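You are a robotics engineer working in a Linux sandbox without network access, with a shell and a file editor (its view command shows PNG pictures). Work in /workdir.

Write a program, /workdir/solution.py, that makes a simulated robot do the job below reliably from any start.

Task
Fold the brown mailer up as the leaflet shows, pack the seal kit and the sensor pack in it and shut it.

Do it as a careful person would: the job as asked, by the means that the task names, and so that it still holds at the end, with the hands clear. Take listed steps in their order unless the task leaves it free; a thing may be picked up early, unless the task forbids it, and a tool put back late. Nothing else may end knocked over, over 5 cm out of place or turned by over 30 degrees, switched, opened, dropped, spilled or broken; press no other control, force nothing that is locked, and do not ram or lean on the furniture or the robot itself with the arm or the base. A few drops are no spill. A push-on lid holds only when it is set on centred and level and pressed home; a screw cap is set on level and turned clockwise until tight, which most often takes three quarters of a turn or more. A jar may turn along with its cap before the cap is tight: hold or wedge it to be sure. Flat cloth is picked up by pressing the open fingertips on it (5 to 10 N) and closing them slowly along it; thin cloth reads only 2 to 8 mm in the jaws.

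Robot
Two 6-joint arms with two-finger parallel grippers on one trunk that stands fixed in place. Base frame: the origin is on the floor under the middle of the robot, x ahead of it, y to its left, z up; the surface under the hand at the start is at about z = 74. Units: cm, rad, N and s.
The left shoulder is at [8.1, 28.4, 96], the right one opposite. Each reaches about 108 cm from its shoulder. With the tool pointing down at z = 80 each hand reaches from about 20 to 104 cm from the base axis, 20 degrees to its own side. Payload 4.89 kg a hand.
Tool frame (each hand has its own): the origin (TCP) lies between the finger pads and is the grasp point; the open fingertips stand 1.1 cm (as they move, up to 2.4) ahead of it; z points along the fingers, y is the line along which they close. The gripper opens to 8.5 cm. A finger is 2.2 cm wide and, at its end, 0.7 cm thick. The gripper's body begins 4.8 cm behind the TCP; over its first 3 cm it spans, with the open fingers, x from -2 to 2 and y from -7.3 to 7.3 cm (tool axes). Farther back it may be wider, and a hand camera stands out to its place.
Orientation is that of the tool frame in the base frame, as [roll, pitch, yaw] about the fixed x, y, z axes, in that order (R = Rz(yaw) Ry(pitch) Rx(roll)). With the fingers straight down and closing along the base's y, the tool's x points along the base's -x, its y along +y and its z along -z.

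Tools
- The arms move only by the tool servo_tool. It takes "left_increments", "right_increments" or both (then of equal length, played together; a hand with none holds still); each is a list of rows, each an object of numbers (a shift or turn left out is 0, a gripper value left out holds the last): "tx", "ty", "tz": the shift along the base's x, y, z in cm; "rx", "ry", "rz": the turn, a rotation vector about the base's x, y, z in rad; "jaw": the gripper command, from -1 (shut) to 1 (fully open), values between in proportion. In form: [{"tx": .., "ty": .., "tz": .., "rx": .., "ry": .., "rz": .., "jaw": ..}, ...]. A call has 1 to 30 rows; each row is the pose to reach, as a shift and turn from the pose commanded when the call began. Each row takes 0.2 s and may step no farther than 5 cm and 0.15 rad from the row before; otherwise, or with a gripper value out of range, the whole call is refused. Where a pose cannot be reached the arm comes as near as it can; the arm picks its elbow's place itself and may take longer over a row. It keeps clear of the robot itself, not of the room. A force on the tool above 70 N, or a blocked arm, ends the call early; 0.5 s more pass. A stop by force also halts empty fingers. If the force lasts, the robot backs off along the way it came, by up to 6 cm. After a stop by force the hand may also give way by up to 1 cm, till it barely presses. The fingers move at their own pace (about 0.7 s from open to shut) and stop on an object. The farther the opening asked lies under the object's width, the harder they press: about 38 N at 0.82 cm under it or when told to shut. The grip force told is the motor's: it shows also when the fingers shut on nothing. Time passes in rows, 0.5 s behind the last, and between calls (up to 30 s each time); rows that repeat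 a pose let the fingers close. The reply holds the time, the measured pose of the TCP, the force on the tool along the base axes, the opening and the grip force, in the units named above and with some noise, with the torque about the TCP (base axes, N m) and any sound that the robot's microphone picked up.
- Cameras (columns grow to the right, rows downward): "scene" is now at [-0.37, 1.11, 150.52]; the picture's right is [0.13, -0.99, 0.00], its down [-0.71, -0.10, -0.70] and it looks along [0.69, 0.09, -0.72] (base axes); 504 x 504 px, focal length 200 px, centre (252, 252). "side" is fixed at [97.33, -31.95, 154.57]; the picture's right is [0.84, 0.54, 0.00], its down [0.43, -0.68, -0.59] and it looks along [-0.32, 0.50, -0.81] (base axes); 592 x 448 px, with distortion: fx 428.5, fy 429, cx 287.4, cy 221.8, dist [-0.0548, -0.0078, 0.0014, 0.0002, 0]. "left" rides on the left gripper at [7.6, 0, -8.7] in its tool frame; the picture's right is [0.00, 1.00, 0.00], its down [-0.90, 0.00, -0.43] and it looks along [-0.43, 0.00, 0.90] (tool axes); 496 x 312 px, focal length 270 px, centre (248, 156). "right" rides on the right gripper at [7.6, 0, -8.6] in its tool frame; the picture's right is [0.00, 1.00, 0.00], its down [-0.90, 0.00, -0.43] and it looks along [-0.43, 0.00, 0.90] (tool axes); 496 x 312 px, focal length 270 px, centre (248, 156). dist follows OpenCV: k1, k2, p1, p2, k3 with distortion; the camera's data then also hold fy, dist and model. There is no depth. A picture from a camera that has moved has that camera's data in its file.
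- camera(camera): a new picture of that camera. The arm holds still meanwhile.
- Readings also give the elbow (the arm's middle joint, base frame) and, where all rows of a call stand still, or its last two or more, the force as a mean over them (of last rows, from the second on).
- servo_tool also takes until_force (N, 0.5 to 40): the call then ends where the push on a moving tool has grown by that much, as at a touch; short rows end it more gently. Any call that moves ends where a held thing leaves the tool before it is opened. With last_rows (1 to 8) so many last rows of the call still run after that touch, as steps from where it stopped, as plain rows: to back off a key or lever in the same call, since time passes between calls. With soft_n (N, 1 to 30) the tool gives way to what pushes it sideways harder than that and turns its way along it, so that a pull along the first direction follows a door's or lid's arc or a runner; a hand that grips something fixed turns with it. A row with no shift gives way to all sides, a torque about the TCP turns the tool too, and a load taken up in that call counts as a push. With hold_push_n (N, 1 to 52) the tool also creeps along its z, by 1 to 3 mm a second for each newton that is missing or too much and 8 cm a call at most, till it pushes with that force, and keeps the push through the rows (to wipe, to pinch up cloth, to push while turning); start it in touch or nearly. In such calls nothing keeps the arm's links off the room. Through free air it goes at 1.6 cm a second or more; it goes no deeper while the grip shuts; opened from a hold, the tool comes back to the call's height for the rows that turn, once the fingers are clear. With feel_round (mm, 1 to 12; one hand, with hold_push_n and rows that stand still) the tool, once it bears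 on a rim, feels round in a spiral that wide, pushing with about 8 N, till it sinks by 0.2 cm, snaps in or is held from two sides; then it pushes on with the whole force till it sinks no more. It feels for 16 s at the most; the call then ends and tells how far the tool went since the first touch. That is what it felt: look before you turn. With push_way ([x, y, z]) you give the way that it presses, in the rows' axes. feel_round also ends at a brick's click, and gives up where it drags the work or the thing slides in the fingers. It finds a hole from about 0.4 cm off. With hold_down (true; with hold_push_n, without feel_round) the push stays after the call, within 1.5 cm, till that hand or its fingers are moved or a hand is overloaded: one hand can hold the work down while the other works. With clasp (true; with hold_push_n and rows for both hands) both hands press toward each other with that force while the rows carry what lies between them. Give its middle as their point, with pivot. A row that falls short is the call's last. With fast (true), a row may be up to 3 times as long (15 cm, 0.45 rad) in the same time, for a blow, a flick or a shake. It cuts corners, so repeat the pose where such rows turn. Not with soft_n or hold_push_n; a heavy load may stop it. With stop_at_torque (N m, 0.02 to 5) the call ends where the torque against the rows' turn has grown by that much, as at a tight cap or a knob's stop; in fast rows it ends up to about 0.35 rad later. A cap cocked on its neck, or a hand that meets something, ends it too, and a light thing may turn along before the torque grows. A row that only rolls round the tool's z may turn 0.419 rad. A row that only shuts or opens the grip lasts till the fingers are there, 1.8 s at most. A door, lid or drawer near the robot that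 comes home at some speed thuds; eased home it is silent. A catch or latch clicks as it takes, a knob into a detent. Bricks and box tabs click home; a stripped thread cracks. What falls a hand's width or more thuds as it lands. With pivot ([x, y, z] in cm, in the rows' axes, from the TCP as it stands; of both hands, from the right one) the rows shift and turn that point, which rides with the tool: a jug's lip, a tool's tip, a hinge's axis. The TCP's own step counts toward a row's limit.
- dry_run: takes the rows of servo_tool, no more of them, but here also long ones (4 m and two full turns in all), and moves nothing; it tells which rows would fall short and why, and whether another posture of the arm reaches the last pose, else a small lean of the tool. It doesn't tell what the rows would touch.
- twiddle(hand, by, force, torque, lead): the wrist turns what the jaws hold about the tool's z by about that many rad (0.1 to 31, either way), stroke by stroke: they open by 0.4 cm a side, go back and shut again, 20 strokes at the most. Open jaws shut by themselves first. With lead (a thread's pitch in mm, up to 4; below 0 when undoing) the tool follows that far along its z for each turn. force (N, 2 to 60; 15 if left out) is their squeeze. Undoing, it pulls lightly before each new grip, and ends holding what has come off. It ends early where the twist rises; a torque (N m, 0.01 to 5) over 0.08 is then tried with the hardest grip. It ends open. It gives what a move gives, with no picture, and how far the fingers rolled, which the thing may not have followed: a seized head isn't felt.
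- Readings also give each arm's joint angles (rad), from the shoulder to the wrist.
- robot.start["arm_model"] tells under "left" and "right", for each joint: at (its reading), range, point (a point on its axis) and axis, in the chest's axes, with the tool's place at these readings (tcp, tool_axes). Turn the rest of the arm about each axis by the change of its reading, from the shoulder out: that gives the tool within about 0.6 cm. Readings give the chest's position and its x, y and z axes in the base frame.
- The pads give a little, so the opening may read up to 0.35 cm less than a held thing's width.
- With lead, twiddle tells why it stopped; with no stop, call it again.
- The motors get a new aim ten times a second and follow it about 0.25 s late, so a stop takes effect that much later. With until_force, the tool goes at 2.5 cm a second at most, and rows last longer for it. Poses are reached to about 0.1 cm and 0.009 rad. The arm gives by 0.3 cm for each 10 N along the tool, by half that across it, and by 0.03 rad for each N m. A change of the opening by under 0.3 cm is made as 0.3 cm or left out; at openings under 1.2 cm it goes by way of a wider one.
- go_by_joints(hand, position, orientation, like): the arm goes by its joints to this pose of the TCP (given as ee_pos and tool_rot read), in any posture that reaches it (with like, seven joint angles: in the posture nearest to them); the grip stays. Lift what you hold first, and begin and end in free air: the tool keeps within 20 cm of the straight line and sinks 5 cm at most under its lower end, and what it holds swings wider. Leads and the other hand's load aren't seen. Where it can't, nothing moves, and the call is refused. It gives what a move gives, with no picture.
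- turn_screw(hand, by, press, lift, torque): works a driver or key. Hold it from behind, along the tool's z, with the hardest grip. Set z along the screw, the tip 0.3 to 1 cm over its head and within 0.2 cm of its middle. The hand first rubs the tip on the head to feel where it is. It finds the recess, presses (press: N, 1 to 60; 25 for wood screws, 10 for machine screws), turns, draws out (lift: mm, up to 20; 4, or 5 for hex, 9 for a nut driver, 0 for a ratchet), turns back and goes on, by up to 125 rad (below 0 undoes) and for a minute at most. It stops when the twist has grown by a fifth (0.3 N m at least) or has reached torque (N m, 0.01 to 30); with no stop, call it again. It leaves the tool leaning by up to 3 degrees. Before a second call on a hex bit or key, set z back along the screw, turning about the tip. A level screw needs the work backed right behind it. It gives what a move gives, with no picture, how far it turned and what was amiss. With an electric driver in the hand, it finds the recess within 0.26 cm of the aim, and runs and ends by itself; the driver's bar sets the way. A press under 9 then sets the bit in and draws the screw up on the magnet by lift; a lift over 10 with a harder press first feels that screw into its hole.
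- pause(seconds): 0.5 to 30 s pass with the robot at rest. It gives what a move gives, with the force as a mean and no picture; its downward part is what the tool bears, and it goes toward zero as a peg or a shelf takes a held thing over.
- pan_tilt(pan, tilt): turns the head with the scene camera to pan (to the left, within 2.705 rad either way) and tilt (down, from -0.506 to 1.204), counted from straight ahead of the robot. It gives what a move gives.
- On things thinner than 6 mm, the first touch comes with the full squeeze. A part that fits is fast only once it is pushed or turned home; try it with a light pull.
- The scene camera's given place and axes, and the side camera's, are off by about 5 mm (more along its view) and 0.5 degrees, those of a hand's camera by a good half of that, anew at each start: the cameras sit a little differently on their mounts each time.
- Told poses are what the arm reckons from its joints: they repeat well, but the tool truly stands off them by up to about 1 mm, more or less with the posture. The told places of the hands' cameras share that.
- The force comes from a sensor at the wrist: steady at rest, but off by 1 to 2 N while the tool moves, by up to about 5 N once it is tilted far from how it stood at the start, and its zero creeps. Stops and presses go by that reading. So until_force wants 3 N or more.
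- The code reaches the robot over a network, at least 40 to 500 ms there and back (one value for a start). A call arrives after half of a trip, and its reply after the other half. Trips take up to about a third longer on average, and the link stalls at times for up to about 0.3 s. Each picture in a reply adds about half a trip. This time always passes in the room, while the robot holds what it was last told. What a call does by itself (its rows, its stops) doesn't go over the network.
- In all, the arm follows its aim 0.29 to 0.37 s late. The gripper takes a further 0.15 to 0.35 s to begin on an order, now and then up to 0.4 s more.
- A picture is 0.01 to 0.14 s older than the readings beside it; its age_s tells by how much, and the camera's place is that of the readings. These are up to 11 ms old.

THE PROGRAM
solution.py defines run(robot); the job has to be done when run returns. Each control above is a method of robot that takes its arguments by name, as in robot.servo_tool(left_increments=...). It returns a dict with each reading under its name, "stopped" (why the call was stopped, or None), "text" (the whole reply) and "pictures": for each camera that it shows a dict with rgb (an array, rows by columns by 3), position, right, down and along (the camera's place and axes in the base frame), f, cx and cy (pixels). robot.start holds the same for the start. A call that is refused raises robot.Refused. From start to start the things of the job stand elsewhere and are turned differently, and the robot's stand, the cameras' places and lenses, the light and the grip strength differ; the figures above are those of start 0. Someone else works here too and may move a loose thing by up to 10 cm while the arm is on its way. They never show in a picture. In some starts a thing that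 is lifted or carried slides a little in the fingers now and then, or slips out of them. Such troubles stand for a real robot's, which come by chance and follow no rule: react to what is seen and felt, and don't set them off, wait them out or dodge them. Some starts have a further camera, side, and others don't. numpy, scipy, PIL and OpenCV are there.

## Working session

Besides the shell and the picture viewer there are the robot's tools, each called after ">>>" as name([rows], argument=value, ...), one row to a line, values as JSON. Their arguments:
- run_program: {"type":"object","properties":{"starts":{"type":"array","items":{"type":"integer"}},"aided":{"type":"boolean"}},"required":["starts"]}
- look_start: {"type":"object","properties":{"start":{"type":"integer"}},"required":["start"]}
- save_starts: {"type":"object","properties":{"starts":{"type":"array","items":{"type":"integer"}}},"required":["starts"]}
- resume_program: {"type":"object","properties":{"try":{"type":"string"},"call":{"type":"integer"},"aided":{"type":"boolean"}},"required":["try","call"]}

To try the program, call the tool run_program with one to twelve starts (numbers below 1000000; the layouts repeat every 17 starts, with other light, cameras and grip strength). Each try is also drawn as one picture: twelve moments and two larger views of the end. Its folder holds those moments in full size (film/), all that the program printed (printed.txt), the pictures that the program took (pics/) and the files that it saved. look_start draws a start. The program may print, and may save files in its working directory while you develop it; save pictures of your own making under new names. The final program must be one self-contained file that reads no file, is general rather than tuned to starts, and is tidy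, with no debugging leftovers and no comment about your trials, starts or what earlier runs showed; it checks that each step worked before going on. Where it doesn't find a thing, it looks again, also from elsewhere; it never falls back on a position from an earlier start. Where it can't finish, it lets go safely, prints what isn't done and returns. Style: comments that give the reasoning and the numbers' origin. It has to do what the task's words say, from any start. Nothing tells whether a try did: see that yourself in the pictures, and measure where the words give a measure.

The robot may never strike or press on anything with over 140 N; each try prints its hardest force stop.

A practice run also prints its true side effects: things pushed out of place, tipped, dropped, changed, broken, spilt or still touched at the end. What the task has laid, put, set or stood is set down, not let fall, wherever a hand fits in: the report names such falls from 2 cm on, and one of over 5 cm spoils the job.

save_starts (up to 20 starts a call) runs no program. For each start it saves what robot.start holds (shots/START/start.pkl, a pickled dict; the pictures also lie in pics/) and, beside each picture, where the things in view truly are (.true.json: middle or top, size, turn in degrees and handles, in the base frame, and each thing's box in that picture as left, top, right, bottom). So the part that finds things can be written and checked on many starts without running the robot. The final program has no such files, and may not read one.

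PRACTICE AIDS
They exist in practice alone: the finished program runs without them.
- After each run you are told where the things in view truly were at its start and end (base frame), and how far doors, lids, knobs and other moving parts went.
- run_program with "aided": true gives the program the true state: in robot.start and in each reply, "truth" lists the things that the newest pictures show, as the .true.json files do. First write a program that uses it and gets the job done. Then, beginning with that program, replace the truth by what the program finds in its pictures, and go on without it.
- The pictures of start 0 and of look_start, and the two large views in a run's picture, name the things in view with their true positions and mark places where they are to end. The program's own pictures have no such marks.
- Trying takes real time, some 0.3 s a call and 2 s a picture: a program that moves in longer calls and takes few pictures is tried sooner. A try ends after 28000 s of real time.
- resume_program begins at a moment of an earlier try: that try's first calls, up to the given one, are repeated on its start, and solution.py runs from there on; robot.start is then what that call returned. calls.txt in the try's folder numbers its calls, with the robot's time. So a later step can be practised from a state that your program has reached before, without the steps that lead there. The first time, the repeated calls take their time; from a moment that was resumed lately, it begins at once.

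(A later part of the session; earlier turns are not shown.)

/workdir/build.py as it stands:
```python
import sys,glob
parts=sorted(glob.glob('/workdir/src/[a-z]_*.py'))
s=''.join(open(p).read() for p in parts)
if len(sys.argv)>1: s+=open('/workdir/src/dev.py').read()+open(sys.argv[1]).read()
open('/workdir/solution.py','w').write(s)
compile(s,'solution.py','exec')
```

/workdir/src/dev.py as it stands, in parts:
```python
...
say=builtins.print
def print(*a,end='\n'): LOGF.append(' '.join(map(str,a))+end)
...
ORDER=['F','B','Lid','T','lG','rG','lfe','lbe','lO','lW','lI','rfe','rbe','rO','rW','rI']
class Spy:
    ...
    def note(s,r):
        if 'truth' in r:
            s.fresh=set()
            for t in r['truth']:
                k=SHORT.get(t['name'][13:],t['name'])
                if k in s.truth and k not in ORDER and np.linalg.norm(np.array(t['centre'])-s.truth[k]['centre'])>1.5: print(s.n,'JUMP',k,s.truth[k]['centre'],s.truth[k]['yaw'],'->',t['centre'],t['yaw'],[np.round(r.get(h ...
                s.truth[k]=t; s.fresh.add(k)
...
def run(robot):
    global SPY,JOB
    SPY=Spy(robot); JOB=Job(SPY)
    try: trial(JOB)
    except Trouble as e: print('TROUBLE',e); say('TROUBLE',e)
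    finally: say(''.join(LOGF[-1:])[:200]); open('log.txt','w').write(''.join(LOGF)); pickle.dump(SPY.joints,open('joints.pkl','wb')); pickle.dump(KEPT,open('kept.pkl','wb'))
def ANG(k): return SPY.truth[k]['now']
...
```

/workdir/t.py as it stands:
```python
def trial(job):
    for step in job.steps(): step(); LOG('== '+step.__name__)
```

```bash
cd /workdir && python3 - <<'E'
p='src/dev.py'; s=open(p).read()
s=s.replace("if k in s.truth and k not in ORDER and","if k in s.truth and k not in ORDER and 'centre' in t and")
s=s.replace("    finally: ","    except Exception:\n        import traceback; print(traceback.format_exc()); say(traceback.format_exc()[-400:])\n    finally: ")
open(p,'w').write(s)
E
python3 build.py t.py
cat > smoke.py <<'E'
"""runs the dev build against a stub that returns a saved start with truth: catches typos in the first steps"""
import pickle,json,runpy,glob,os
st=pickle.load(open('/workdir/shots/4/start.pkl','rb'))
t=json.load(open(glob.glob('/workdir/shots/4/pics/*scene.true.json')[0])); st['truth']=t if isinstance(t,list) else t.get('things',t)
class R:
    start=st
    class Refused(Exception): pass
    n=0
    def __getattr__(s,n):
        def f(**k):
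            s.n+=1
            if s.n>12: raise KeyError('enough')
            return {**st,'stopped':None}
        return f
os.chdir('/tmp'); runpy.run_path('/workdir/solution.py')['run'](R()); print(open('log.txt').read()[:1500])
E
python3 smoke.py
```

```text
**{h + "_increments": self.increments(h, rows) for h, rows in now.items()}, **options)
        ^^^^^^^^^^^^^^^^^^^^^^^^^^^^^^^^^^^^^^^^^^^^^^^^^^^^^^^^^^^^^^^^^^^^^^^^^^^^^^^^^^^^^^
  File "/workdir/solution.py", line 1219, in f
    r=getattr(s.r,name)(**kw)
  File "/workdir/smoke.py", line 12, in f
    if s.n>12: raise KeyError('enough')
               ^^^^^^^^^^^^^^^^^^^^^^^^
KeyError: 'enough'

Traceback (most recent call last):
  File "/workdir/solution.py", line 1256, in run
    try: trial(JOB)
         ~~~~~^^^^^
  File "/workdir/solution.py", line 1291, in trial
    for step in job.steps
3 search 0.94 edge 50.0 M[67.7, 4.4, 74.1] -135.0 
10 seal kit [61.  32.6] 32 True err [-0.04  0.02] 0 z74.8
Traceback (most recent call last):
  File "/workdir/solution.py", line 1256, in run
    try: trial(JOB)
         ~~~~~^^^^^
  File "/workdir/solution.py", line 1291, in trial
    for step in job.steps(): step(); LOG('== '+step.__name__)
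                             ~~~~^^
  File "/workdir/solution.py", line 1100, in get_ready
    self.packer.clear_top()
    ~~~~~~~~~~~~~~~~~~~~~^^
  File "/workdir/solution.py", line 1025, in clear_top
    middle, yaw = self.pick(hand, name, middle, yaw)
                  ~~~~~~~~~^^^^^^^^^^^^^^^^^^^^^^^^^
  File "/workdir/solution.py", line 993, in pick
    arms.move(hand, *[self.grip(name, middle, yaw, 0.0)] * 5)
    ~~~~~~~~~^^^^^^^^^^^^^^^^^^^^^^^^^^^^^^^^^^^^^^^^^^^^^^^^
  File "/workdir/solution.py", line 131, in move
    return self.move_both({hand: poses}, step, turn, **options)
           ~~~~~~~~~~~~~~^^^^^^^^^^^^^^^^^^^^^^^^^^^^^^^^^^^^^^
  File "/workdir/solution.py", line 139, in move_both
    self.reply = self.robot.servo_tool(
                 ~~~~~~~~~~~~~~~~~~~~~^
  File "/workdir/solution.py", line 1219, in f
    r=getattr(s.r,name)(**kw)
  File "/workdir/smoke.py", line 12, in f
    if s.n>12: raise KeyError('enough')
             
```

>>> run_program(starts=[4,5,6,7,8,9], aided=true)

```text
start 4: the program ran to its end; ended at 1176 s after 409 calls; force stops 0; side effects: none; picture: runs/030_start4/film.png
truly, at the start (base frame, cm): brown mailer middle [67.7, 4.4, 74.1], turned -135.0 degrees; seal kit middle [61.0, 32.6, 74.8], turned 32.0 degrees; brown mailer inside top [67.9, 4.1, 74.3], turned -135.0 degrees; sensor pack middle [64.8, -36.9, 74.8], turned -2.0 degrees; brown mailer left front ear middle [69.7, 17.6, 74.1], turned to -0.0 degrees (shut 90.0, open 0.0); brown mailer front wall middle [62.0, 10.1, 74.1], turned to 0.0 degrees (shut 90.0, open 0.0); brown mailer right front ear middle [54.5, 2.4, 74.1], turned to -0.0 degrees (shut 90.0, open 0.0); brown mailer left outer wall middle [75.9, 12.6, 74.1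], turned to -0.0 degrees (shut 90.0, open 0.0); brown mailer left wall top middle [78.1, 14.8, 74.1], turned to 0.0 degrees (shut 90.0, open 0.0); brown mailer left inner wall middle [80.2, 16.9, 74.1], turned to 0.0 degrees (shut 90.0, open 0.0); brown mailer right inner wall middle [55.1, -8.1, 74.1], turned to 0.0 degrees (shut 90.0, open 0.0); brown mailer right outer wall middle [59.4, -3.8, 74.1], turned to -0.0 degrees (shut 90.0, open 0.0); brown mailer right wall top middle [57.2, -5.9, 74.1], turned to 0.0 degrees (shut 90.0, open 0.0); brown mailer left back ear middle [80.8, 6.5, 74.1], turned to 0.0 degrees (shut 90.0, open 0.0); brown mailer right back ear middle [65.6, -8.7, 74.1], turned to 0.0 degrees (shut 90.0, open 0.0); brown mailer back wall middle [73.3, -1.2, 74.1], turned to -0.0 degrees (shut 90.0, open 0.0)
truly, at the end (base frame, cm): brown mailer middle [61.8, -2.5, 74.1], turned -90.0 degrees; seal kit middle [62.4, 1.7, 75.1], turned -5.0 degrees; brown mailer inside top [62.2, -2.5, 74.3], turned -90.0 degrees; sensor pack middle [62.1, -4.7, 75.1], turned 0.0 degrees; brown mailer right wall top middle [61.8, -11.1, 79.7], turned to 83.4 degrees (shut 90.0, open 0.0); brown mailer right front ear middle [58.8, -11.0, 76.8], turned to 89.4 degrees (shut 90.0, open 0.0); brown mailer right outer wall middle [61.8, -11.4, 76.9], turned to 89.5 degrees (shut 90.0, open 0.0); brown mailer right inner wall middle [61.8, -10.7, 77.0], turned to 95.8 degrees (shut 90.0, open 0.0); brown mailer right lid wing middle [61.8, -10.0, 77.4], turned to 96.1 degrees (shut 90.0, open 0.0); brown mailer right back ear middle [64.7, -11.1, 76.7], turned to 89.5 degrees (shut 90.0, open 0.0); brown mailer left wall top middle [61.9, 6.0, 79.7], turned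 to 85.0 degrees (shut 90.0, open 0.0); brown mailer left front ear middle [58.9, 6.0, 76.8], turned to 89.5 degrees (shut 90.0, open 0.0); brown mailer left outer wall middle [61.9, 6.3, 76.9], turned to 89.5 degrees (shut 90.0, open 0.0); brown mailer left inner wall middle [61.9, 5.6, 77.0], turned to 94.2 degrees (shut 90.0, open 0.0); brown mailer left lid wing middle [61.9, 5.0, 77.4], turned to 95.8 degrees (shut 90.0, open 0.0); brown mailer left back ear middle [64.8, 6.0, 76.7], turned to 89.5 degrees (shut 90.0, open 0.0)
truly, parts that move: brown mailer left front ear turns from 90 (shut) to 0 (open) degrees: -0 at the start, -21.4 to 153.2 on the way, 89.5 at the end; brown mailer front wall turns from 90 (shut) to 0 (open) degrees: 0 at the start, 0 to 143.9 on the way, 89.4 at the end; brown mailer right front ear turns from 90 (shut) to 0 (open) degrees: -0 at the start, -21.4 to 151.6 on the way, 89.4 at the end; brown mailer left outer wall turns from 90 (shut) to 0 (open) degrees: -0 at the start, -0.4 to 90.5 on the way, 89.5 at the end; brown mailer left wall top turns from 90 (shut) to 0 (open) degrees: 0 at the start, -0.7 to 98.6 on the way, 85 at the end; brown mailer left inner wall turns from 90 (shut) to 0 (open) degrees: 0 at the start, 0 to 109.7 on the way, 94.2 at the end; brown mailer right inner wall turns from 90 (shut) to 0 (open) degrees: 0 at the start, 0 to 106.6 on the way, 95.8 at the end; brown mailer right outer wall turns from 90 (shut) to 0 (open) degrees: -0 at the start, -0 to 90.5 on the way, 89.5 at the end
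409 == shut M[61.8, -2.5, 74.1] -90.0 F89? B91? Lid92? T88? lG96 rG96 lfe90 lbe90 lO90 lW85 lI94 rfe89 rbe90 rO90 rW83 rI96

start 5: the program ran to its end; ended at 1150 s after 409 calls; force stops 0; side effects: none; picture: runs/030_start5/film.png
truly, at the start (base frame, cm): brown mailer middle [83.6, 2.9, 74.1], turned 55.0 degrees; seal kit middle [67.7, 37.4, 74.8], turned -110.0 degrees; brown mailer inside top [83.3, 3.1, 74.3], turned 55.0 degrees; sensor pack middle [75.0, -28.9, 74.8], turned -80.0 degrees; brown mailer tuck flap middle [64.5, 16.3, 74.1], turned to -0.0 degrees (shut 90.0, open 0.0); brown mailer left inner wall middle [73.4, -11.6, 74.1], turned to 0.0 degrees (shut 90.0, open 0.0); brown mailer left wall top middle [75.1, -9.1, 74.1], turned to 0.0 degrees (shut 90.0, open 0.0); brown mailer right lid wing middle [76.2, 20.0, 74.1], turned to 0.0 degrees (shut 90.0, open 0.0); brown mailer left back ear middle [70.9, -1.4, 74.1], turned to 0.0 degrees (shut 90.0, open 0.0); brown mailer left lid wing middle [65.0, 4.1, 74.1], turned to 0.0 degrees (shut 90.0, open 0.0); brown mailer left outer wall middle [76.9, -6.6, 74.1], turned to -0.0 degrees (shut 90.0, open 0.0); brown mailer lid middle [70.6, 12.0, 74.1], turned to -0.0 degrees (shut 90.0, open 0.0); brown mailer left front ear middle [83.8, -10.4, 74.1], turned to -0.0 degrees (shut 90.0, open 0.0); brown mailer right back ear middle [83.4, 16.2, 74.1], turned to 0.0 degrees (shut 90.0, open 0.0); brown mailer back wall middle [77.0, 7.5, 74.1], turned to -0.0 degrees (shut 90.0, open 0.0)
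truly, at the end (base frame, cm): brown mailer middle [68.7, -2.9, 74.1], turned -90.0 degrees; seal kit middle [69.4, 1.3, 75.1], turned 174.0 degrees; brown mailer inside top [69.1, -2.9, 74.3], turned -90.0 degrees; sensor pack middle [69.0, -5.3, 75.1], turned 0.0 degrees; brown mailer right wall top middle [68.7, -11.4, 79.7], turned to 83.5 degrees (shut 90.0, open 0.0); brown mailer right outer wall middle [68.7, -11.7, 76.9], turned to 89.5 degrees (shut 90.0, open 0.0); brown mailer right front ear middle [65.7, -11.4, 76.8], turned to 89.4 degrees (shut 90.0, open 0.0); brown mailer right inner wall middle [68.7, -11.0, 77.0], turned to 95.7 degrees (shut 90.0, open 0.0); brown mailer right lid wing middle [68.8, -10.4, 77.4], turned to 95.5 degrees (shut 90.0, open 0.0); brown mailer right back ear middle [71.6, -11.4, 76.7], turned to 89.5 degrees (shut 90.0, open 0.0); brown mailer left wall top middle [68.6, 5.6, 79.7], turned to 87.3 degrees (shut 90.0, open 0.0); brown mailer left outer wall middle [68.6, 6.0, 76.9], turned to 89.5 degrees (shut 90.0, open 0.0); brown mailer left front ear middle [65.6, 5.6, 76.8], turned to 89.4 degrees (shut 90.0, open 0.0); brown mailer left inner wall middle [68.6, 5.3, 77.0], turned to 91.9 degrees (shut 90.0, open 0.0); brown mailer left lid wing middle [68.7, 4.7, 77.4], turned to 94.5 degrees (shut 90.0, open 0.0); brown mailer lid middle [68.7, -2.9, 79.4], turned to 91.5 degrees (shut 90.0, open 0.0)
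truly, parts that move: brown mailer tuck flap turns from 90 (shut) to 0 (open) degrees: -0 at the start, -0 to 113 on the way, 88 at the end; brown mailer left inner wall turns from 90 (shut) to 0 (open) degrees: 0 at the start, 0 to 99.2 on the way, 91.9 at the end; brown mailer left wall top turns from 90 (shut) to 0 (open) degrees: 0 at the start, -0.6 to 98.5 on the way, 87.3 at the end; brown mailer right lid wing turns from 90 (shut) to 0 (open) degrees: 0 at the start, -6.3 to 161.4 on the way, 95.5 at the end; brown mailer left back ear turns from 90 (shut) to 0 (open) degrees: 0 at the start, -14.8 to 150.1 on the way, 89.5 at the end; brown mailer left lid wing turns from 90 (shut) to 0 (open) degrees: 0 at the start, 0 to 163.8 on the way, 94.5 at the end; brown mailer left outer wall turns from 90 (shut) to 0 (open) degrees: -0 at the start, -0.4 to 90.5 on the way, 89.5 at the end; brown mailer lid turns from 90 (shut) to 0 (open) degrees: -0 at the start, -7.7 to 91.5 on the way, 91.5 at the end
409 == shut M[68.7, -2.9, 74.1] -90.0 F89? B91? Lid92 T88? lG94 rG96 lfe89 lbe90? lO90 lW87 lI92 rfe89 rbe90 rO90 rW84 rI96

start 6: the program ran to its end; ended at 769 s after 279 calls; force stops 1, the hardest at 81 N; side effects: none; picture: runs/030_start6/film.png
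truly, at the start (base frame, cm): brown mailer middle [76.7, -12.5, 74.1], turned -59.0 degrees; seal kit middle [76.0, 22.2, 74.8], turned -5.0 degrees; brown mailer inside top [77.1, -12.3, 74.3], turned -59.0 degrees; sensor pack middle [87.9, -48.4, 74.8], turned -30.0 degrees; brown mailer left inner wall middle [67.5, 2.6, 74.1], turned to 0.0 degrees (shut 90.0, open 0.0); brown mailer left wall top middle [69.1, 0.0, 74.1], turned to 0.0 degrees (shut 90.0, open 0.0); brown mailer left outer wall middle [70.7, -2.6, 74.1], turned to -0.0 degrees (shut 90.0, open 0.0); brown mailer left front ear middle [64.4, -7.4, 74.1], turned to -0.0 degrees (shut 90.0, open 0.0); brown mailer left back ear middle [77.8, 0.8, 74.1], turned to 0.0 degrees (shut 90.0, open 0.0); brown mailer right front ear middle [75.6, -25.8, 74.1], turned to -0.0 degrees (shut 90.0, open 0.0); brown mailer front wall middle [69.9, -16.6, 74.1], turned to 0.0 degrees (shut 90.0, open 0.0); brown mailer left lid wing middle [85.3, 4.1, 74.1], turned to 0.0 degrees (shut 90.0, open 0.0); brown mailer right outer wall middle [82.8, -22.4, 74.1], turned to -0.0 degrees (shut 90.0, open 0.0); brown mailer right wall top middle [84.4, -25.0, 74.1], turned to 0.0 degrees (shut 90.0, open 0.0); brown mailer right inner wall middle [85.9, -27.6, 74.1], turned to 0.0 degrees (shut 90.0, open 0.0); brown mailer back wall middle [83.6, -8.3, 74.1], turned to -0.0 degrees (shut 90.0, open 0.0)
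truly, at the end (base frame, cm): brown mailer middle [69.5, -3.5, 74.1], turned -92.0 degrees; seal kit middle [88.8, 41.0, 74.8], turned 0.0 degrees; brown mailer inside top [69.9, -3.5, 74.3], turned -92.0 degrees; sensor pack middle [87.9, -48.4, 74.8], turned -30.0 degrees; brown mailer tuck flap middle [75.2, -3.8, 92.2], turned to 1.3 degrees (shut 90.0, open 0.0); brown mailer right lid wing middle [74.6, -13.5, 84.8], turned to -0.4 degrees (shut 90.0, open 0.0); brown mailer right inner wall middle [68.9, -16.4, 81.7], turned to 11.6 degrees (shut 90.0, open 0.0); brown mailer left lid wing middle [75.2, 5.9, 84.8], turned to 7.6 degrees (shut 90.0, open 0.0); brown mailer right wall top middle [68.9, -16.0, 78.7], turned to 23.8 degrees (shut 90.0, open 0.0); brown mailer left wall top middle [69.8, 5.0, 79.7], turned to 86.0 degrees (shut 90.0, open 0.0); brown mailer lid middle [75.0, -3.8, 84.7], turned to -0.0 degrees (shut 90.0, open 0.0); brown mailer right front ear middle [66.0, -11.9, 76.8], turned to 89.4 degrees (shut 90.0, open 0.0); brown mailer left front ear middle [66.8, 5.1, 76.8], turned to 89.4 degrees (shut 90.0, open 0.0); brown mailer left outer wall middle [69.8, 5.3, 76.9], turned to 89.5 degrees (shut 90.0, open 0.0); brown mailer right outer wall middle [69.0, -14.2, 76.2], turned to 49.3 degrees (shut 90.0, open 0.0); brown mailer left inner wall middle [69.8, 4.6, 77.0], turned to 93.2 degrees (shut 90.0, open 0.0)
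truly, parts that move: brown mailer left inner wall turns from 90 (shut) to 0 (open) degrees: 0 at the start, 0 to 109.2 on the way, 93.2 at the end; brown mailer left wall top turns from 90 (shut) to 0 (open) degrees: 0 at the start, -0.6 to 98.7 on the way, 86 at the end; brown mailer left outer wall turns from 90 (shut) to 0 (open) degrees: -0 at the start, -0.6 to 90.5 on the way, 89.5 at the end; brown mailer left front ear turns from 90 (shut) to 0 (open) degrees: -0 at the start, -21.1 to 152.9 on the way, 89.4 at the end; brown mailer left back ear turns from 90 (shut) to 0 (open) degrees: 0 at the start, -13.2 to 150 on the way, 89.4 at the end; brown mailer right front ear turns from 90 (shut) to 0 (open) degrees: -0 at the start, -21.1 to 151.3 on the way, 89.4 at the end; brown mailer front wall turns from 90 (shut) to 0 (open) degrees: 0 at the start, 0 to 143.7 on the way, 88.2 at the end; brown mailer left lid wing turns from 90 (shut) to 0 (open) degrees: 0 at the start, 0 to 19.6 on the way, 7.6 at the end
TROUBLE dev: rO is 49.3
TROUBLE dev: rO is 49.3

start 7: the program ran to its end; ended at 817 s after 306 calls; force stops 0; side effects: sp sensor is still touched; picture: runs/030_start7/film.png
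truly, at the start (base frame, cm): brown mailer middle [67.2, -2.6, 74.1], turned -28.0 degrees; seal kit middle [75.2, 31.1, 74.8], turned -91.0 degrees; brown mailer inside top [67.4, -2.3, 74.3], turned -28.0 degrees; sensor pack middle [64.9, -17.6, 74.8], turned -39.0 degrees; brown mailer left lid wing middle [66.2, 16.0, 74.1], turned to 0.0 degrees (shut 90.0, open 0.0); brown mailer right front ear middle [73.0, -14.6, 74.1], turned to -0.0 degrees (shut 90.0, open 0.0); brown mailer tuck flap middle [78.2, 17.9, 74.1], turned to -0.0 degrees (shut 90.0, open 0.0); brown mailer front wall middle [63.4, -9.6, 74.1], turned to 0.0 degrees (shut 90.0, open 0.0); brown mailer lid middle [74.7, 11.4, 74.1], turned to -0.0 degrees (shut 90.0, open 0.0); brown mailer left back ear middle [61.4, 9.4, 74.1], turned to 0.0 degrees (shut 90.0, open 0.0); brown mailer back wall middle [71.0, 4.5, 74.1], turned to -0.0 degrees (shut 90.0, open 0.0); brown mailer right outer wall middle [77.4, -8.1, 74.1], turned to -0.0 degrees (shut 90.0, open 0.0); brown mailer right wall top middle [80.2, -9.5, 74.1], turned to 0.0 degrees (shut 90.0, open 0.0); brown mailer right inner wall middle [82.8, -11.0, 74.1], turned to 0.0 degrees (shut 90.0, open 0.0); brown mailer left front ear middle [54.0, -4.4, 74.1], turned to -0.0 degrees (shut 90.0, open 0.0); brown mailer right lid wing middle [83.3, 6.9, 74.1], turned to 0.0 degrees (shut 90.0, open 0.0)
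truly, at the end (base frame, cm): brown mailer middle [61.6, -1.6, 74.1], turned -84.0 degrees; seal kit middle [61.7, 2.4, 75.1], turned -175.0 degrees; brown mailer inside top [62.0, -1.6, 74.3], turned -84.0 degrees; sensor pack middle [62.8, -5.1, 81.0], turned -5.0 degrees; brown mailer right wall top middle [62.5, -10.1, 79.7], turned to 81.6 degrees (shut 90.0, open 0.0); brown mailer lid middle [66.9, -1.0, 84.7], turned to 0.4 degrees (shut 90.0, open 0.0); brown mailer right inner wall middle [62.5, -9.7, 77.1], turned to 97.6 degrees (shut 90.0, open 0.0); brown mailer front wall middle [56.4, -2.2, 76.9], turned to 89.4 degrees (shut 90.0, open 0.0); brown mailer right lid wing middle [68.0, -10.7, 84.8], turned to -0.1 degrees (shut 90.0, open 0.0); brown mailer right outer wall middle [62.6, -10.4, 76.9], turned to 89.5 degrees (shut 90.0, open 0.0); brown mailer right front ear middle [59.6, -10.4, 76.8], turned to 89.4 degrees (shut 90.0, open 0.0); brown mailer right back ear middle [65.5, -9.8, 76.8], turned to 89.5 degrees (shut 90.0, open 0.0); brown mailer back wall middle [66.9, -1.0, 76.9], turned to 89.4 degrees (shut 90.0, open 0.0); brown mailer tuck flap middle [66.9, -1.0, 92.2], turned to 1.3 degrees (shut 90.0, open 0.0); brown mailer left wall top middle [60.7, 6.9, 79.7], turned to 84.9 degrees (shut 90.0, open 0.0); brown mailer left inner wall middle [60.7, 6.5, 77.0], turned to 94.3 degrees (shut 90.0, open 0.0)
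truly, parts that move: brown mailer left lid wing turns from 90 (shut) to 0 (open) degrees: 0 at the start, 0 to 20.2 on the way, 7.7 at the end; brown mailer right front ear turns from 90 (shut) to 0 (open) degrees: -0 at the start, -18.2 to 151.1 on the way, 89.4 at the end; brown mailer tuck flap turns from 90 (shut) to 0 (open) degrees: -0 at the start, -0 to 3.2 on the way, 1.3 at the end; brown mailer front wall turns from 90 (shut) to 0 (open) degrees: 0 at the start, 0 to 142.7 on the way, 89.4 at the end; brown mailer lid turns from 90 (shut) to 0 (open) degrees: -0 at the start, -0 to 9 on the way, 0.4 at the end; brown mailer left back ear turns from 90 (shut) to 0 (open) degrees: 0 at the start, -16.3 to 149.6 on the way, 89.4 at the end; brown mailer back wall turns from 90 (shut) to 0 (open) degrees: -0 at the start, -0 to 143.4 on the way, 89.4 at the end; brown mailer right outer wall turns from 90 (shut) to 0 (open) degrees: -0 at the start, -0 to 90.5 on the way, 89.5 at the end
TROUBLE slip
TROUBLE slip

start 8: the program ran to its end; ended at 660 s after 239 calls; force stops 0; side effects: none; picture: runs/030_start8/film.png
truly, at the start (base frame, cm): brown mailer middle [73.3, -7.2, 74.1], turned -73.0 degrees; seal kit middle [71.9, 19.6, 74.8], turned 139.0 degrees; brown mailer inside top [73.7, -7.1, 74.3], turned -73.0 degrees; sensor pack middle [88.6, -26.4, 74.8], turned -168.0 degrees; brown mailer right front ear middle [69.0, -19.8, 74.1], turned to -0.0 degrees (shut 90.0, open 0.0); brown mailer left inner wall middle [68.0, 9.7, 74.1], turned to 0.0 degrees (shut 90.0, open 0.0); brown mailer front wall middle [65.7, -9.6, 74.1], turned to 0.0 degrees (shut 90.0, open 0.0); brown mailer right wall top middle [77.6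, -21.2, 74.1], turned to 0.0 degrees (shut 90.0, open 0.0); brown mailer right outer wall middle [76.7, -18.3, 74.1], turned to -0.0 degrees (shut 90.0, open 0.0); brown mailer right inner wall middle [78.5, -24.1, 74.1], turned to 0.0 degrees (shut 90.0, open 0.0); brown mailer left wall top middle [68.9, 6.8, 74.1], turned to 0.0 degrees (shut 90.0, open 0.0); brown mailer left outer wall middle [69.8, 3.9, 74.1], turned to -0.0 degrees (shut 90.0, open 0.0); brown mailer left back ear middle [77.6, 5.4, 74.1], turned to 0.0 degrees (shut 90.0, open 0.0); brown mailer left front ear middle [62.6, 0.7, 74.1], turned to -0.0 degrees (shut 90.0, open 0.0); brown mailer right back ear middle [84.0, -15.2, 74.1], turned to 0.0 degrees (shut 90.0, open 0.0); brown mailer left lid wing middle [85.6, 6.8, 74.1], turned to 0.0 degrees (shut 90.0, open 0.0)
truly, at the end (base frame, cm): brown mailer middle [66.4, -3.0, 74.1], turned -89.0 degrees; seal kit middle [83.9, 41.1, 74.8], turned 180.0 degrees; brown mailer inside top [66.8, -3.0, 74.3], turned -89.0 degrees; sensor pack middle [84.1, -40.9, 74.8], turned -180.0 degrees; brown mailer tuck flap middle [73.0, -3.0, 92.2], turned to 1.3 degrees (shut 90.0, open 0.0); brown mailer left lid wing middle [72.2, 6.7, 84.8], turned to 6.1 degrees (shut 90.0, open 0.0); brown mailer right lid wing middle [72.6, -12.7, 84.8], turned to 0.1 degrees (shut 90.0, open 0.0); brown mailer left inner wall middle [66.3, 7.5, 79.8], turned to 50.3 degrees (shut 90.0, open 0.0); brown mailer left wall top middle [66.2, 9.9, 78.2], turned to 58.2 degrees (shut 90.0, open 0.0); brown mailer lid middle [72.5, -3.0, 84.7], turned to 0.9 degrees (shut 90.0, open 0.0); brown mailer left front ear middle [63.1, 5.5, 76.9], turned to 88.0 degrees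 (shut 90.0, open 0.0); brown mailer left outer wall middle [66.3, 7.9, 76.0], turned to 41.6 degrees (shut 90.0, open 0.0); brown mailer right front ear middle [63.3, -11.5, 76.9], turned to 90.5 degrees (shut 90.0, open 0.0); brown mailer left back ear middle [69.5, 5.6, 77.0], turned to 87.9 degrees (shut 90.0, open 0.0); brown mailer front wall middle [60.9, -3.1, 76.9], turned to 86.2 degrees (shut 90.0, open 0.0); brown mailer right back ear middle [69.7, -11.5, 77.0], turned to 90.1 degrees (shut 90.0, open 0.0)
truly, parts that move: brown mailer right front ear turns from 90 (shut) to 0 (open) degrees: -0 at the start, -21.6 to 151.7 on the way, 90.5 at the end; brown mailer left inner wall turns from 90 (shut) to 0 (open) degrees: 0 at the start, 0 to 97.1 on the way, 50.3 at the end; brown mailer front wall turns from 90 (shut) to 0 (open) degrees: 0 at the start, 0 to 143.9 on the way, 86.2 at the end; brown mailer right wall top turns from 90 (shut) to 0 (open) degrees: 0 at the start, 0 to 0 on the way, 0 at the end; brown mailer right outer wall turns from 90 (shut) to 0 (open) degrees: -0 at the start, -0 to 0.5 on the way, 0 at the end; brown mailer right inner wall turns from 90 (shut) to 0 (open) degrees: 0 at the start, 0 to 0 on the way, -0 at the end; brown mailer left wall top turns from 90 (shut) to 0 (open) degrees: 0 at the start, -0.6 to 98.9 on the way, 58.2 at the end; brown mailer left outer wall turns from 90 (shut) to 0 (open) degrees: -0 at the start, -0.6 to 90.5 on the way, 41.6 at the end
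TROUBLE dev: lO is 41.6
TROUBLE dev: lO is 41.6

start 9: the program ran to its end; ended at 1144 s after 415 calls; force stops 0; side effects: none; picture: runs/030_start9/film.png
truly, at the start (base frame, cm): brown mailer middle [74.2, 10.0, 74.1], turned -160.0 degrees; seal kit middle [72.3, 35.1, 74.8], turned 110.0 degrees; brown mailer inside top [74.4, 9.7, 74.3], turned -160.0 degrees; sensor pack middle [71.2, -20.1, 74.8], turned 92.0 degrees; brown mailer front wall middle [71.6, 17.5, 74.1], turned to 0.0 degrees (shut 90.0, open 0.0); brown mailer right lid wing middle [70.5, -8.2, 74.1], turned to 0.0 degrees (shut 90.0, open 0.0); brown mailer right front ear middle [61.4, 13.8, 74.1], turned to -0.0 degrees (shut 90.0, open 0.0); brown mailer left front ear middle [81.7, 21.1, 74.1], turned to -0.0 degrees (shut 90.0, open 0.0); brown mailer tuck flap middle [82.1, -11.9, 74.1], turned to -0.0 degrees (shut 90.0, open 0.0); brown mailer right back ear middle [66.7, -1.0, 74.1], turned to 0.0 degrees (shut 90.0, open 0.0); brown mailer lid middle [79.6, -4.9, 74.1], turned to -0.0 degrees (shut 90.0, open 0.0); brown mailer right outer wall middle [63.3, 6.1, 74.1], turned to -0.0 degrees (shut 90.0, open 0.0); brown mailer right wall top middle [60.4, 5.1, 74.1], turned to 0.0 degrees (shut 90.0, open 0.0); brown mailer left outer wall middle [85.2, 13.9, 74.1], turned to -0.0 degrees (shut 90.0, open 0.0); brown mailer right inner wall middle [57.6, 4.1, 74.1], turned to 0.0 degrees (shut 90.0, open 0.0); brown mailer back wall middle [76.9, 2.5, 74.1], turned to -0.0 degrees (shut 90.0, open 0.0)
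truly, at the end (base frame, cm): brown mailer middle [66.9, -2.9, 74.1], turned -89.0 degrees; seal kit middle [67.2, 1.4, 75.1], turned -179.0 degrees; brown mailer inside top [67.3, -2.9, 74.3], turned -89.0 degrees; sensor pack middle [67.2, -5.1, 75.1], turned -179.0 degrees; brown mailer right wall top middle [67.0, -11.4, 79.7], turned to 82.1 degrees (shut 90.0, open 0.0); brown mailer right front ear middle [64.0, -11.5, 76.8], turned to 89.5 degrees (shut 90.0, open 0.0); brown mailer right outer wall middle [67.0, -11.8, 76.9], turned to 89.5 degrees (shut 90.0, open 0.0); brown mailer right inner wall middle [67.0, -11.0, 77.0], turned to 97.1 degrees (shut 90.0, open 0.0); brown mailer right lid wing middle [67.1, -10.4, 77.5], turned to 96.7 degrees (shut 90.0, open 0.0); brown mailer right back ear middle [69.9, -11.4, 76.7], turned to 89.5 degrees (shut 90.0, open 0.0); brown mailer left wall top middle [66.7, 5.6, 79.7], turned to 83.2 degrees (shut 90.0, open 0.0); brown mailer left outer wall middle [66.7, 6.0, 76.9], turned to 89.5 degrees (shut 90.0, open 0.0); brown mailer left front ear middle [63.8, 5.6, 76.8], turned to 89.4 degrees (shut 90.0, open 0.0); brown mailer left inner wall middle [66.7, 5.2, 77.0], turned to 96.0 degrees (shut 90.0, open 0.0); brown mailer left lid wing middle [66.8, 4.6, 77.5], turned to 95.0 degrees (shut 90.0, open 0.0); brown mailer lid middle [66.9, -2.9, 79.4], turned to 91.5 degrees (shut 90.0, open 0.0)
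truly, parts that move: brown mailer front wall turns from 90 (shut) to 0 (open) degrees: 0 at the start, 0 to 143.4 on the way, 89.6 at the end; brown mailer right lid wing turns from 90 (shut) to 0 (open) degrees: 0 at the start, -7.9 to 163.4 on the way, 96.7 at the end; brown mailer right front ear turns from 90 (shut) to 0 (open) degrees: -0 at the start, -20.3 to 150.6 on the way, 89.5 at the end; brown mailer left front ear turns from 90 (shut) to 0 (open) degrees: -0 at the start, -20.3 to 150.6 on the way, 89.4 at the end; brown mailer tuck flap turns from 90 (shut) to 0 (open) degrees: -0 at the start, -0 to 113.6 on the way, 88 at the end; brown mailer right back ear turns from 90 (shut) to 0 (open) degrees: 0 at the start, -14.9 to 151 on the way, 89.5 at the end; brown mailer lid turns from 90 (shut) to 0 (open) degrees: -0 at the start, -8.3 to 91.5 on the way, 91.5 at the end; brown mailer right outer wall turns from 90 (shut) to 0 (open) degrees: -0 at the start, -0 to 90.5 on the way, 89.5 at the end
415 == shut M[66.9, -2.9, 74.1] -89.0 F90? B91? Lid92 T88? lG95 rG97 lfe89 lbe90? lO90 lW83 lI96 rfe90 rbe90 rO90 rW82 rI97
```

```bash
cd /workdir
grep -h "JUMP\|STOP\|SHORT" runs/030_start*/log.txt | grep -v inside | cut -c1-150 | awk '{print}' | grep -v "JUMP seal\|JUMP sensor" | head -60; echo; tail -28 runs/030_start6/log.txt | sed 's/F8[0-9]?* B8[0-9]?* lG[0-9]*?* lfe89?* lbe[89][90]?* lO90?* lW86?* lI93?*//' | cut -c1-170; echo; tail -22 runs/030_start8/log.txt | sed 's/rfe.*//' | cut -c1-170; echo; tail -16 runs/030_start7/log.txt | sed 's/F89.*//' | cut -c1-200
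```

```text
36 JUMP brown mailer [67.7, 4.4, 74.1] -135.0 -> [66.4, 2.6, 74.1] -134.0 [array([69.,  0., 76.]), array([ 60., -16., 103.])]
36 ht; 37 JUMP brown mailer [66.4, 2.6, 74.1] -134.0 -> [61.2, 0.5, 74.1] -99.0 [array([63., -0., 75.]), array([ 60., -15., 103.])]
38 JUMP brown mailer [61.2, 0.5, 74.1] -99.0 -> [65.1, -1.8, 74.1] -68.0 [array([68., -1., 75.]), array([ 60., -15., 103.])]
39 JUMP brown mailer [65.1, -1.8, 74.1] -68.0 -> [62.8, -3.2, 74.1] -38.0 [array([63., -0., 75.]), array([ 60., -15., 103.])]
40 JUMP brown mailer [62.8, -3.2, 74.1] -38.0 -> [66.5, -3.8, 74.1] -32.0 [array([68., -1., 75.]), array([ 60., -15., 103.])]
52 JUMP brown mailer [66.5, -3.8, 74.1] -32.0 -> [65.2, -2.4, 74.1] -30.0 [array([ 58.,  17., 103.]), array([67.,  1., 75.])]
52 ht; 53 JUMP brown mailer [65.2, -2.4, 74.1] -30.0 -> [68.1, -4.9, 74.1] -6.0 [array([ 58.,  17., 104.]), array([68., -0., 75.])]
65 ht; 66 JUMP brown mailer [67.8, -3.5, 74.1] -6.0 -> [68.6, -4.8, 74.1] -1.0 [array([ 58.,  16., 103.]), array([68., -1., 75.])]
146 JUMP brown mailer [68.8, -4.6, 74.2] -2.0 -> [61.7, -3.0, 74.2] -90.0 [array([57.,  1., 79.]), array([ 56., -36., 106.])]
43 JUMP brown mailer [83.6, 2.8, 74.1] 55.0 -> [79.2, -1.4, 74.1] 30.0 [array([77.,  2., 75.]), array([ 74., -12., 103.])]
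44 JUMP brown mailer [79.2, -1.4, 74.1] 30.0 -> [78.5, -5.0, 74.1] 7.0 [array([78., -1., 75.]), array([ 74., -12., 104.])]
56 JUMP brown mailer [78.5, -4.8, 74.1] 7.0 -> [78.0, -3.3, 74.1] 6.0 [array([ 71.,  16., 103.]), array([78., -0., 76.])]
136 JUMP brown mailer [78.1, -4.1, 74.2] -1.0 -> [68.6, -3.2, 74.2] -90.0 [array([63.,  1., 79.]), array([ 65., -36., 106.])]
26 JUMP brown mailer [76.8, -12.4, 74.1] -59.0 -> [76.0, -9.0, 74.1] -60.0 [array([ 70.,   8., 103.]), array([79., -7., 75.])]
26 ht; 27 JUMP brown mailer [76.0, -9.0, 74.1] -60.0 -> [76.6, -4.7, 74.1] -35.0 [array([ 70.,   8., 103.]), array([78.,  0., 75.])]
28 ht; 29 JUMP brown mailer [76.9, -4.0, 74.2] -23.0 -> [79.4, -5.8, 74.2] -11.0 [array([ 70.,   8., 103.]), array([78., -1., 75.])]
42 JUMP brown mailer [79.4, -5.8, 74.1] -11.0 -> [75.1, -3.1, 74.2] -9.0 [array([ 71.,  16., 103.]), array([75.,  2., 75.])]
42 ht; 43 JUMP brown mailer [75.1, -3.1, 74.2] -9.0 -> [78.2, -5.4, 74.1] -2.0 [array([ 71.,  16., 103.]), array([78., -0., 75.])]
123 JUMP brown mailer [78.3, -5.2, 74.2] -2.0 -> [69.1, -2.9, 74.2] -90.0 [array([64.,  1., 79.]), array([ 66., -36., 106.])]
271 STOP stopped in row 5 (left hand): the force on the tool passed its limit at 81 N (the readings are from after the stop); the commanded
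36 JUMP brown mailer [67.2, -2.6, 74.1] -28.0 -> [63.1, -4.1, 74.2] -21.0 [array([63., -1., 76.]), array([ 61., -15., 103.])]
36 ht; 37 JUMP brown mailer [63.1, -4.1, 74.2] -21.0 -> [67.8, -3.9, 74.1] -4.0 [array([67., -1., 75.]), array([ 61., -15., 103.])]
117 JUMP brown mailer [67.8, -3.8, 74.2] -5.0 -> [61.0, -3.0, 74.2] -90.0 [array([56.,  1., 79.]), array([ 55., -36., 106.])]
36 JUMP brown mailer [73.3, -7.2, 74.1] -73.0 -> [71.6, -4.2, 74.1] -73.0 [array([ 68.,  12., 103.]), array([75., -4., 76.])]
36 ht; 37 JUMP brown mailer [71.6, -4.2, 74.1] -73.0 -> [68.7, -1.4, 74.1] -46.0 [array([ 68.,  12., 103.]), array([71.,  2., 75.])]
38 JUMP brown mailer [68.7, -1.4, 74.1] -46.0 -> [69.8, -5.0, 74.1] -14.0 [array([ 68.,  12., 103.]), array([70., -3., 75.])]
39 ht; 40 JUMP brown mailer [70.9, -4.8, 74.1] -13.0 -> [72.4, -3.2, 74.1] -11.0 [array([ 68.,  12., 103.]), array([73., -1., 75.])]
52 ht; 53 JUMP brown mailer [71.3, -2.2, 74.2] -10.0 -> [72.7, -4.4, 74.1] -1.0 [array([73., -1., 75.]), array([ 64., -16., 104.])]
132 JUMP brown mailer [72.7, -4.2, 74.2] -1.0 -> [66.4, -3.0, 74.2] -90.0 [array([61.,  1., 79.]), array([ 60., -36., 106.])]
37 JUMP brown mailer [74.3, 10.0, 74.1] -160.0 -> [73.9, 7.4, 74.1] -162.0 [array([75.,  4., 76.]), array([ 66., -10., 103.])]
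37 ht; 38 JUMP brown mailer [73.9, 7.4, 74.1] -162.0 -> [69.2, 4.4, 74.1] -134.0 [array([72.,  1., 75.]), array([ 66., -10., 103.])]
39 JUMP brown mailer [69.2, 4.4, 74.1] -134.0 -> [66.2, -1.4, 74.1] -102.0 [array([69., -2., 75.]), array([ 66., -10., 103.])]
40 JUMP brown mailer [66.2, -1.4, 74.1] -102.0 -> [69.3, 0.3, 74.1] -73.0 [array([72.,  1., 75.]), array([ 66., -10., 103.])]
41 JUMP brown mailer [69.3, 0.3, 74.1] -73.0 -> [70.1, -1.7, 74.1] -63.0 [array([73., -1., 75.]), array([ 66., -10., 103.])]
53 JUMP brown mailer [70.2, -1.6, 74.1] -63.0 -> [68.9, -0.6, 74.2] -61.0 [array([73.,  1., 75.]), array([ 64., -17., 103.])]
53 ht; 54 JUMP brown mailer [68.9, -0.6, 74.2] -61.0 -> [67.0, -5.1, 74.1] -28.0 [array([69., -2., 75.]), array([ 64., -17., 103.])]
55 JUMP brown mailer [67.0, -5.1, 74.1] -28.0 -> [68.9, -6.2, 74.1] -27.0 [array([70., -3., 75.]), array([ 64., -17., 103.])]
55 ht; 56 JUMP brown mailer [68.9, -6.2, 74.1] -27.0 -> [72.0, -4.7, 74.1] -12.0 [array([73., -1., 75.]), array([ 64., -17., 103.])]
68 JUMP brown mailer [72.1, -4.7, 74.1] -12.0 -> [71.8, -2.9, 74.2] -11.0 [array([ 63.,  17., 103.]), array([73.,  1., 76.])]
68 ht; 69 JUMP brown mailer [71.8, -2.9, 74.2] -11.0 -> [73.0, -4.0, 74.2] -2.0 [array([ 63.,  17., 103.]), array([73., -1., 75.])]
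149 JUMP brown mailer [73.3, -3.9, 74.2] -3.0 -> [66.6, -3.0, 74.2] -90.0 [array([61.,  1., 79.]), array([ 61., -36., 106.])]

241 push 0.11 -0.2 r[20.66  2.8   0.04] F[ 6.  -0.1  0.8] M[ 0.1 -0. ] 1  rfe90? rbe89?
242 lift r[20.6   2.8   1.03] F[5.5 0.1 0.1] M[ 0.1 -0. ] 1  rfe90? rbe89? rO2 rW3 rI3
243 second r[20.61 -2.85  0.16] F[ 8.3 -0.8  0. ] M[ 0.1 -0. ] 1  rfe90? rbe89? rW3 rI3
244 ramp r[19.24 -2.88  1.75] F[-1.  -0.6  0.6] M[ 0.1 -0. ] 1  rfe90? rbe89? rO8 rW7 rI6
245 side 50 r[16.   -0.04  6.61] F[-0.4 -1.6  0.4] M[ 0.1 -0. ] 1  rfe90? rbe89 rO44 rW8 rI7
246 side 80 r[11.43 -0.09  8.89] F[-0.3 -0.9  1.1] M[ 0.1 -0. ] 1  rfe90 rbe89? rO76 rW7 rI6
247 side 100 r[ 8.13 -0.06  8.95] F[ 1.1 -0.2  1.2] M[0.1 0.1] -0  rfe90 rbe89? rO90 rW14 rI11
250 side off r[20.88 -0.1   5.73] F[-1.7 -0.6  1.2] M[0.1 0.1] -0  rfe90 rbe89? rO50?
252 SEEN t708 [69.1 -2.7] -89.6 err [-0.2  -0.07] 0.1 q0.97 lW90/86 lI90/93
254 upright r[13.1  -0.58  7.54] F[-0.  -1.3 -0.4] M[0.2 0.1] -0  rfe90 rbe89? rO87 rW3 rI2
255 level r[ 8.43 -0.54  5.32] F[ 0.2 -2.1  3. ] M[0.2 0.1] -0  rfe90 rbe90 rO90 rW79 rI11
257 creased r[ 8.05 -0.58  4.65] F[ 0.4 -0.9  2.4] M[0.2 0.1] -0  rfe90 rbe90 rO90 rW95 rI9
258 down r[ 7.17 -0.48  3.34] F[ 0.3 -0.4  3.3] M[0.2 0.1] -0  rfe90 rbe90 rO90 rW100 rI25
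259 close 3.35 2.7 r[ 7.5  -0.48  2.75] F[ 2.8 -1.1  5.4] M[0.2 0.1] -0  rfe90 rbe90 rO90 rW100 rI39
260 close 2.79 2.1 r[ 7.79 -0.51  2.37] F[ 1.1 -0.4  4.1] M[0.2 0.1] -0  rfe90 rbe90 rO90 rW100 rI49
261 close 2.27 3.2 r[ 8.06 -0.53  2.28] F[0.5 0.6 3.7] M[0.2 0.1] -0  rfe90 rbe90 rO90 rW99 rI58
262 close 2.16 14.2 r[ 8.17 -0.52  2.3 ] F[0.  1.5 0.1] M[0.2 0.1] -0  rfe89 rbe89 rO89 rW98 rI61
263 close 2.08 22.7 r[ 8.18 -0.52  2.3 ] F[-4.4  2.1 -1.4] M[0.2 0.1] -0  rfe89 rbe89 rO89 rW96 rI65
264 shut 1.96 28.6 r[ 8.27 -0.52  2.3 ] F[-2.5  1.3  1.9] M[0.2 0.1] -0  rfe89 rbe89 rO89 rW91 rI72
265 open r[ 8.36 -0.61  2.38] F[-1.9 -1.   0.3] M[0.2 0.1] -0  rfe89 rbe89 rO89 rW92 rI64
266 up r[ 8.45 -0.53  8.31] F[ 0.2 -1.5 -0.7] M[0.2 0.1] -0  rfe89 rbe89 rO89? rW59 rI38
269 rim r[ 8.74 -0.6   6.08] F[ 6.2 -4.5  6.6] M[0.2 0.1] -0  rfe89 rbe89 rO39 rW92 rI21
270 up r[ 8.46 -0.61  8.85] F[ 1.2 -2.4  0.8] M[0.2 0.1] -0  rfe89 rbe89? rO58 rW53 rI21
271 STOP stopped in row 5 (left hand): the force on the tool passed its limit at 81 N (the readings are from after the stop); the commanded
272 SEEN t756 [69.5 -4.5] -92.4 err [ 0.99 -0.  ] -0.1 q0.52 lW90/86 lI90/93 rO89/58 rW90/53 rI90/12
274 SEEN t761 [69.5 -3.4] -92.3 err [-0.14 -0.05] 0.1 q0.83 lO94/90 lW90/86 lI90/93 rO95/49 rW90/53 rI90/12
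279 SEEN t769 [69.5 -3.4] -92.0 err [-0.06 -0.  ] 0.3 q0.77 lW90/86 lI90/93 rO91/49 rW90/24 rI90/12
TROUBLE dev: rO is 49.3

204 side 50 l[-16.08  -0.01   6.59] F[-0.1  0.2  1.3] M[-0.1 -0. ] -1 F86 B86 Lid2 lG7 lfe90 lbe88 lO44 lW8 lI7 
205 side 80 l[-11.46  -0.03   8.9 ] F[0.2 0.3 2. ] M[-0.1 -0. ] -1 F86 B86 Lid2 lG7 lfe90 lbe88 lO76 lW7 lI6 
206 side 100 l[-8.16 -0.01  8.94] F[-0.6  0.7  1.6] M[-0.1 -0. ] -1 F86 B86 Lid2? lG6 lfe90 lbe90 lO90 lW14 lI11 
209 side off l[-20.92  -0.03   5.82] F[ 1.5 -0.2  1.6] M[-0.1 -0. ] -1 F86 B86 lG6? lfe90 lbe88? lO50 
211 SEEN t595 [66.5 -2.8] -89.1 err [0.23 0.05] 0.5 q0.90 F89/86
213 upright l[-13.18  -0.52   7.5 ] F[-0.5 -0.2 -0.1] M[-0.2 -0. ] -1 F86 B86 lG6 lfe90 lbe89 lO86 lW2 lI2 
214 level l[-8.41 -0.48  5.27] F[-0.7  1.   3.3] M[-0.2 -0. ] -1 F86 B86 lG6 lfe90 lbe90 lO90 lW80 lI11 
216 creased l[-8.09 -0.46  4.6 ] F[ 0.5 -0.8  2.3] M[-0.2  0.1] -1 F86 B86 lG6 lfe90 lbe90 lO90 lW96 lI9 
217 down l[-7.17 -0.48  3.28] F[ 0.4 -0.7  2.8] M[-0.2  0.1] -1 F86 B86 lG6 lfe90 lbe90 lO90 lW98 lI28 
218 ht; 219 close 3.32 1.7 l[-7.47 -0.44  2.65] F[-0.2 -0.2  3.9] M[-0.2  0.1] -1 F86 B86 lG6 lfe90 lbe90 lO90 lW99 lI41 
220 close 2.48 4.0 l[-7.91 -0.42  2.42] F[-3.5 -1.6  6.3] M[-0.2  0.1] -1 F86 B86 lG6 lfe90 lbe90 lO90 lW99 lI55 
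221 ht; 222 ht; 223 close 2.25 3.5 l[-8.05 -0.53  2.21] F[-1.2  0.2  0.2] M[-0.2  0.1] 0 F86 B86 lG6 lfe90 lbe90 lO90 lW98 lI61 
224 close 2.08 14.4 l[-8.17 -0.53  2.21] F[ 4.1  2.4 -0.6] M[-0.2  0.1] 0 F86 B86 lG6 lfe89 lbe89 lO89 lW94 lI68 
225 close 1.85 17.9 l[-8.3  -0.51  2.25] F[ 6.  -1.  -0.1] M[-0.2  0.1] 0 F86 B86 lG6 lfe89 lbe89 lO89 lW85 lI81 
226 shut 1.47 28.8 l[-8.42 -0.49  2.32] F[-0.4 -2.5  2.7] M[-0.2  0.1] 0 F86 B86 lG6 lfe89 lbe89 lO90 lW74 lI97 
227 open l[-8.44 -0.51  2.37] F[ 1.5 -0.5  0.3] M[-0.2  0.1] 0 F86 B86 lG6 lfe89 lbe89 lO88 lW78 lI80 
228 up l[-8.45 -0.5   8.4 ] F[-0.2 -0.5 -0.5] M[-0.2  0.1] 0 F86 B86 lG6 lfe88 lbe88 lO52 lW58 lI50 
231 rim l[-8.38 -0.48  5.87] F[ 1.6 -2.3 15.5] M[-0.2  0.1] 0 F86 B86 lG6 lfe89 lbe90 lO39 lW64 lI60 
232 up l[-8.48 -0.57  8.2 ] F[ 0.7 -0.3 -0.8] M[-0.2  0.1] 0 F86 B86 lG6 lfe88 lbe88 lO42 lW58 lI50 
234 SEEN t650 [66.6 -2.7] -89.4 err [ 0.14 -0.02] -0.0 q0.69 lO89/42 lW90/58 lI90/50
239 SEEN t659 [66.4 -3. ] -89.2 err [ 0.02 -0.05] 0.0 q0.82 lO99/42 lW90/58 lI90/50
TROUBLE dev: lO is 41.6

281 JUMP seal kit [79.6, 40.9, 74.8] 180.0 -> [61.4, 17.4, 75.8] -180.0 [array([61., 17., 77.]), array([ 55., -36., 105.])]
282 JUMP seal kit [61.4, 17.4, 75.8] -180.0 -> [61.4, -0.9, 82.1] -180.0 [array([61., -1., 84.]), array([ 55., -36., 105.])]
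283 in hand [-0.05 -0.11  1.15] True True M[61.0, -2.7, 74.1] -90.0 
283 seal kit [61.3 -1. ] 0 True err [-0.11 -0.09] 0 z82.1
285 JUMP seal kit [61.5, -0.9, 82.0] -180.0 -> [61.5, -0.9, 75.1] -180.0 [array([61., -1., 77.]), array([ 55., -36., 105.])]
285 set down -0.03 M[61.0, -2.7, 74.1] -90.0 
290 JUMP seal kit [61.5, -0.9, 75.1] -180.0 -> [61.5, 1.3, 75.1] 178.0 [array([61., -3., 77.]), array([ 55., -36., 105.])]
293 seal kit [-3.8  0.5] 178 True err [-0.09 -0.13] 0 z75.1
293 sensor pack not seen
300 sensor pack [ 79.6 -40.9] 0 True err [-0.05  0.06] 0 z74.8
303 gripped 4.35 12.9 M[61.0, -2.7, 74.1] -90.0 
304 JUMP sensor pack [79.6, -41.0, 74.8] 0.0 -> [63.0, -22.8, 74.8] -5.0 [array([ 55.,  36., 106.]), array([ 61., -23.,  78.])]
305 JUMP sensor pack [63.0, -22.8, 74.8] -5.0 -> [62.8, -5.1, 81.0] -5.0 [array([ 55.,  36., 106.]), array([61., -5., 84.])]
306 in hand [-0.25 -0.11  1.15] False True M[61.6, -1.6, 74.1] -84.0 
306 sensor pack [61.1 -5.1] 175 False err [-1.66  0.04] -0 z81.0
TROUBLE slip
```

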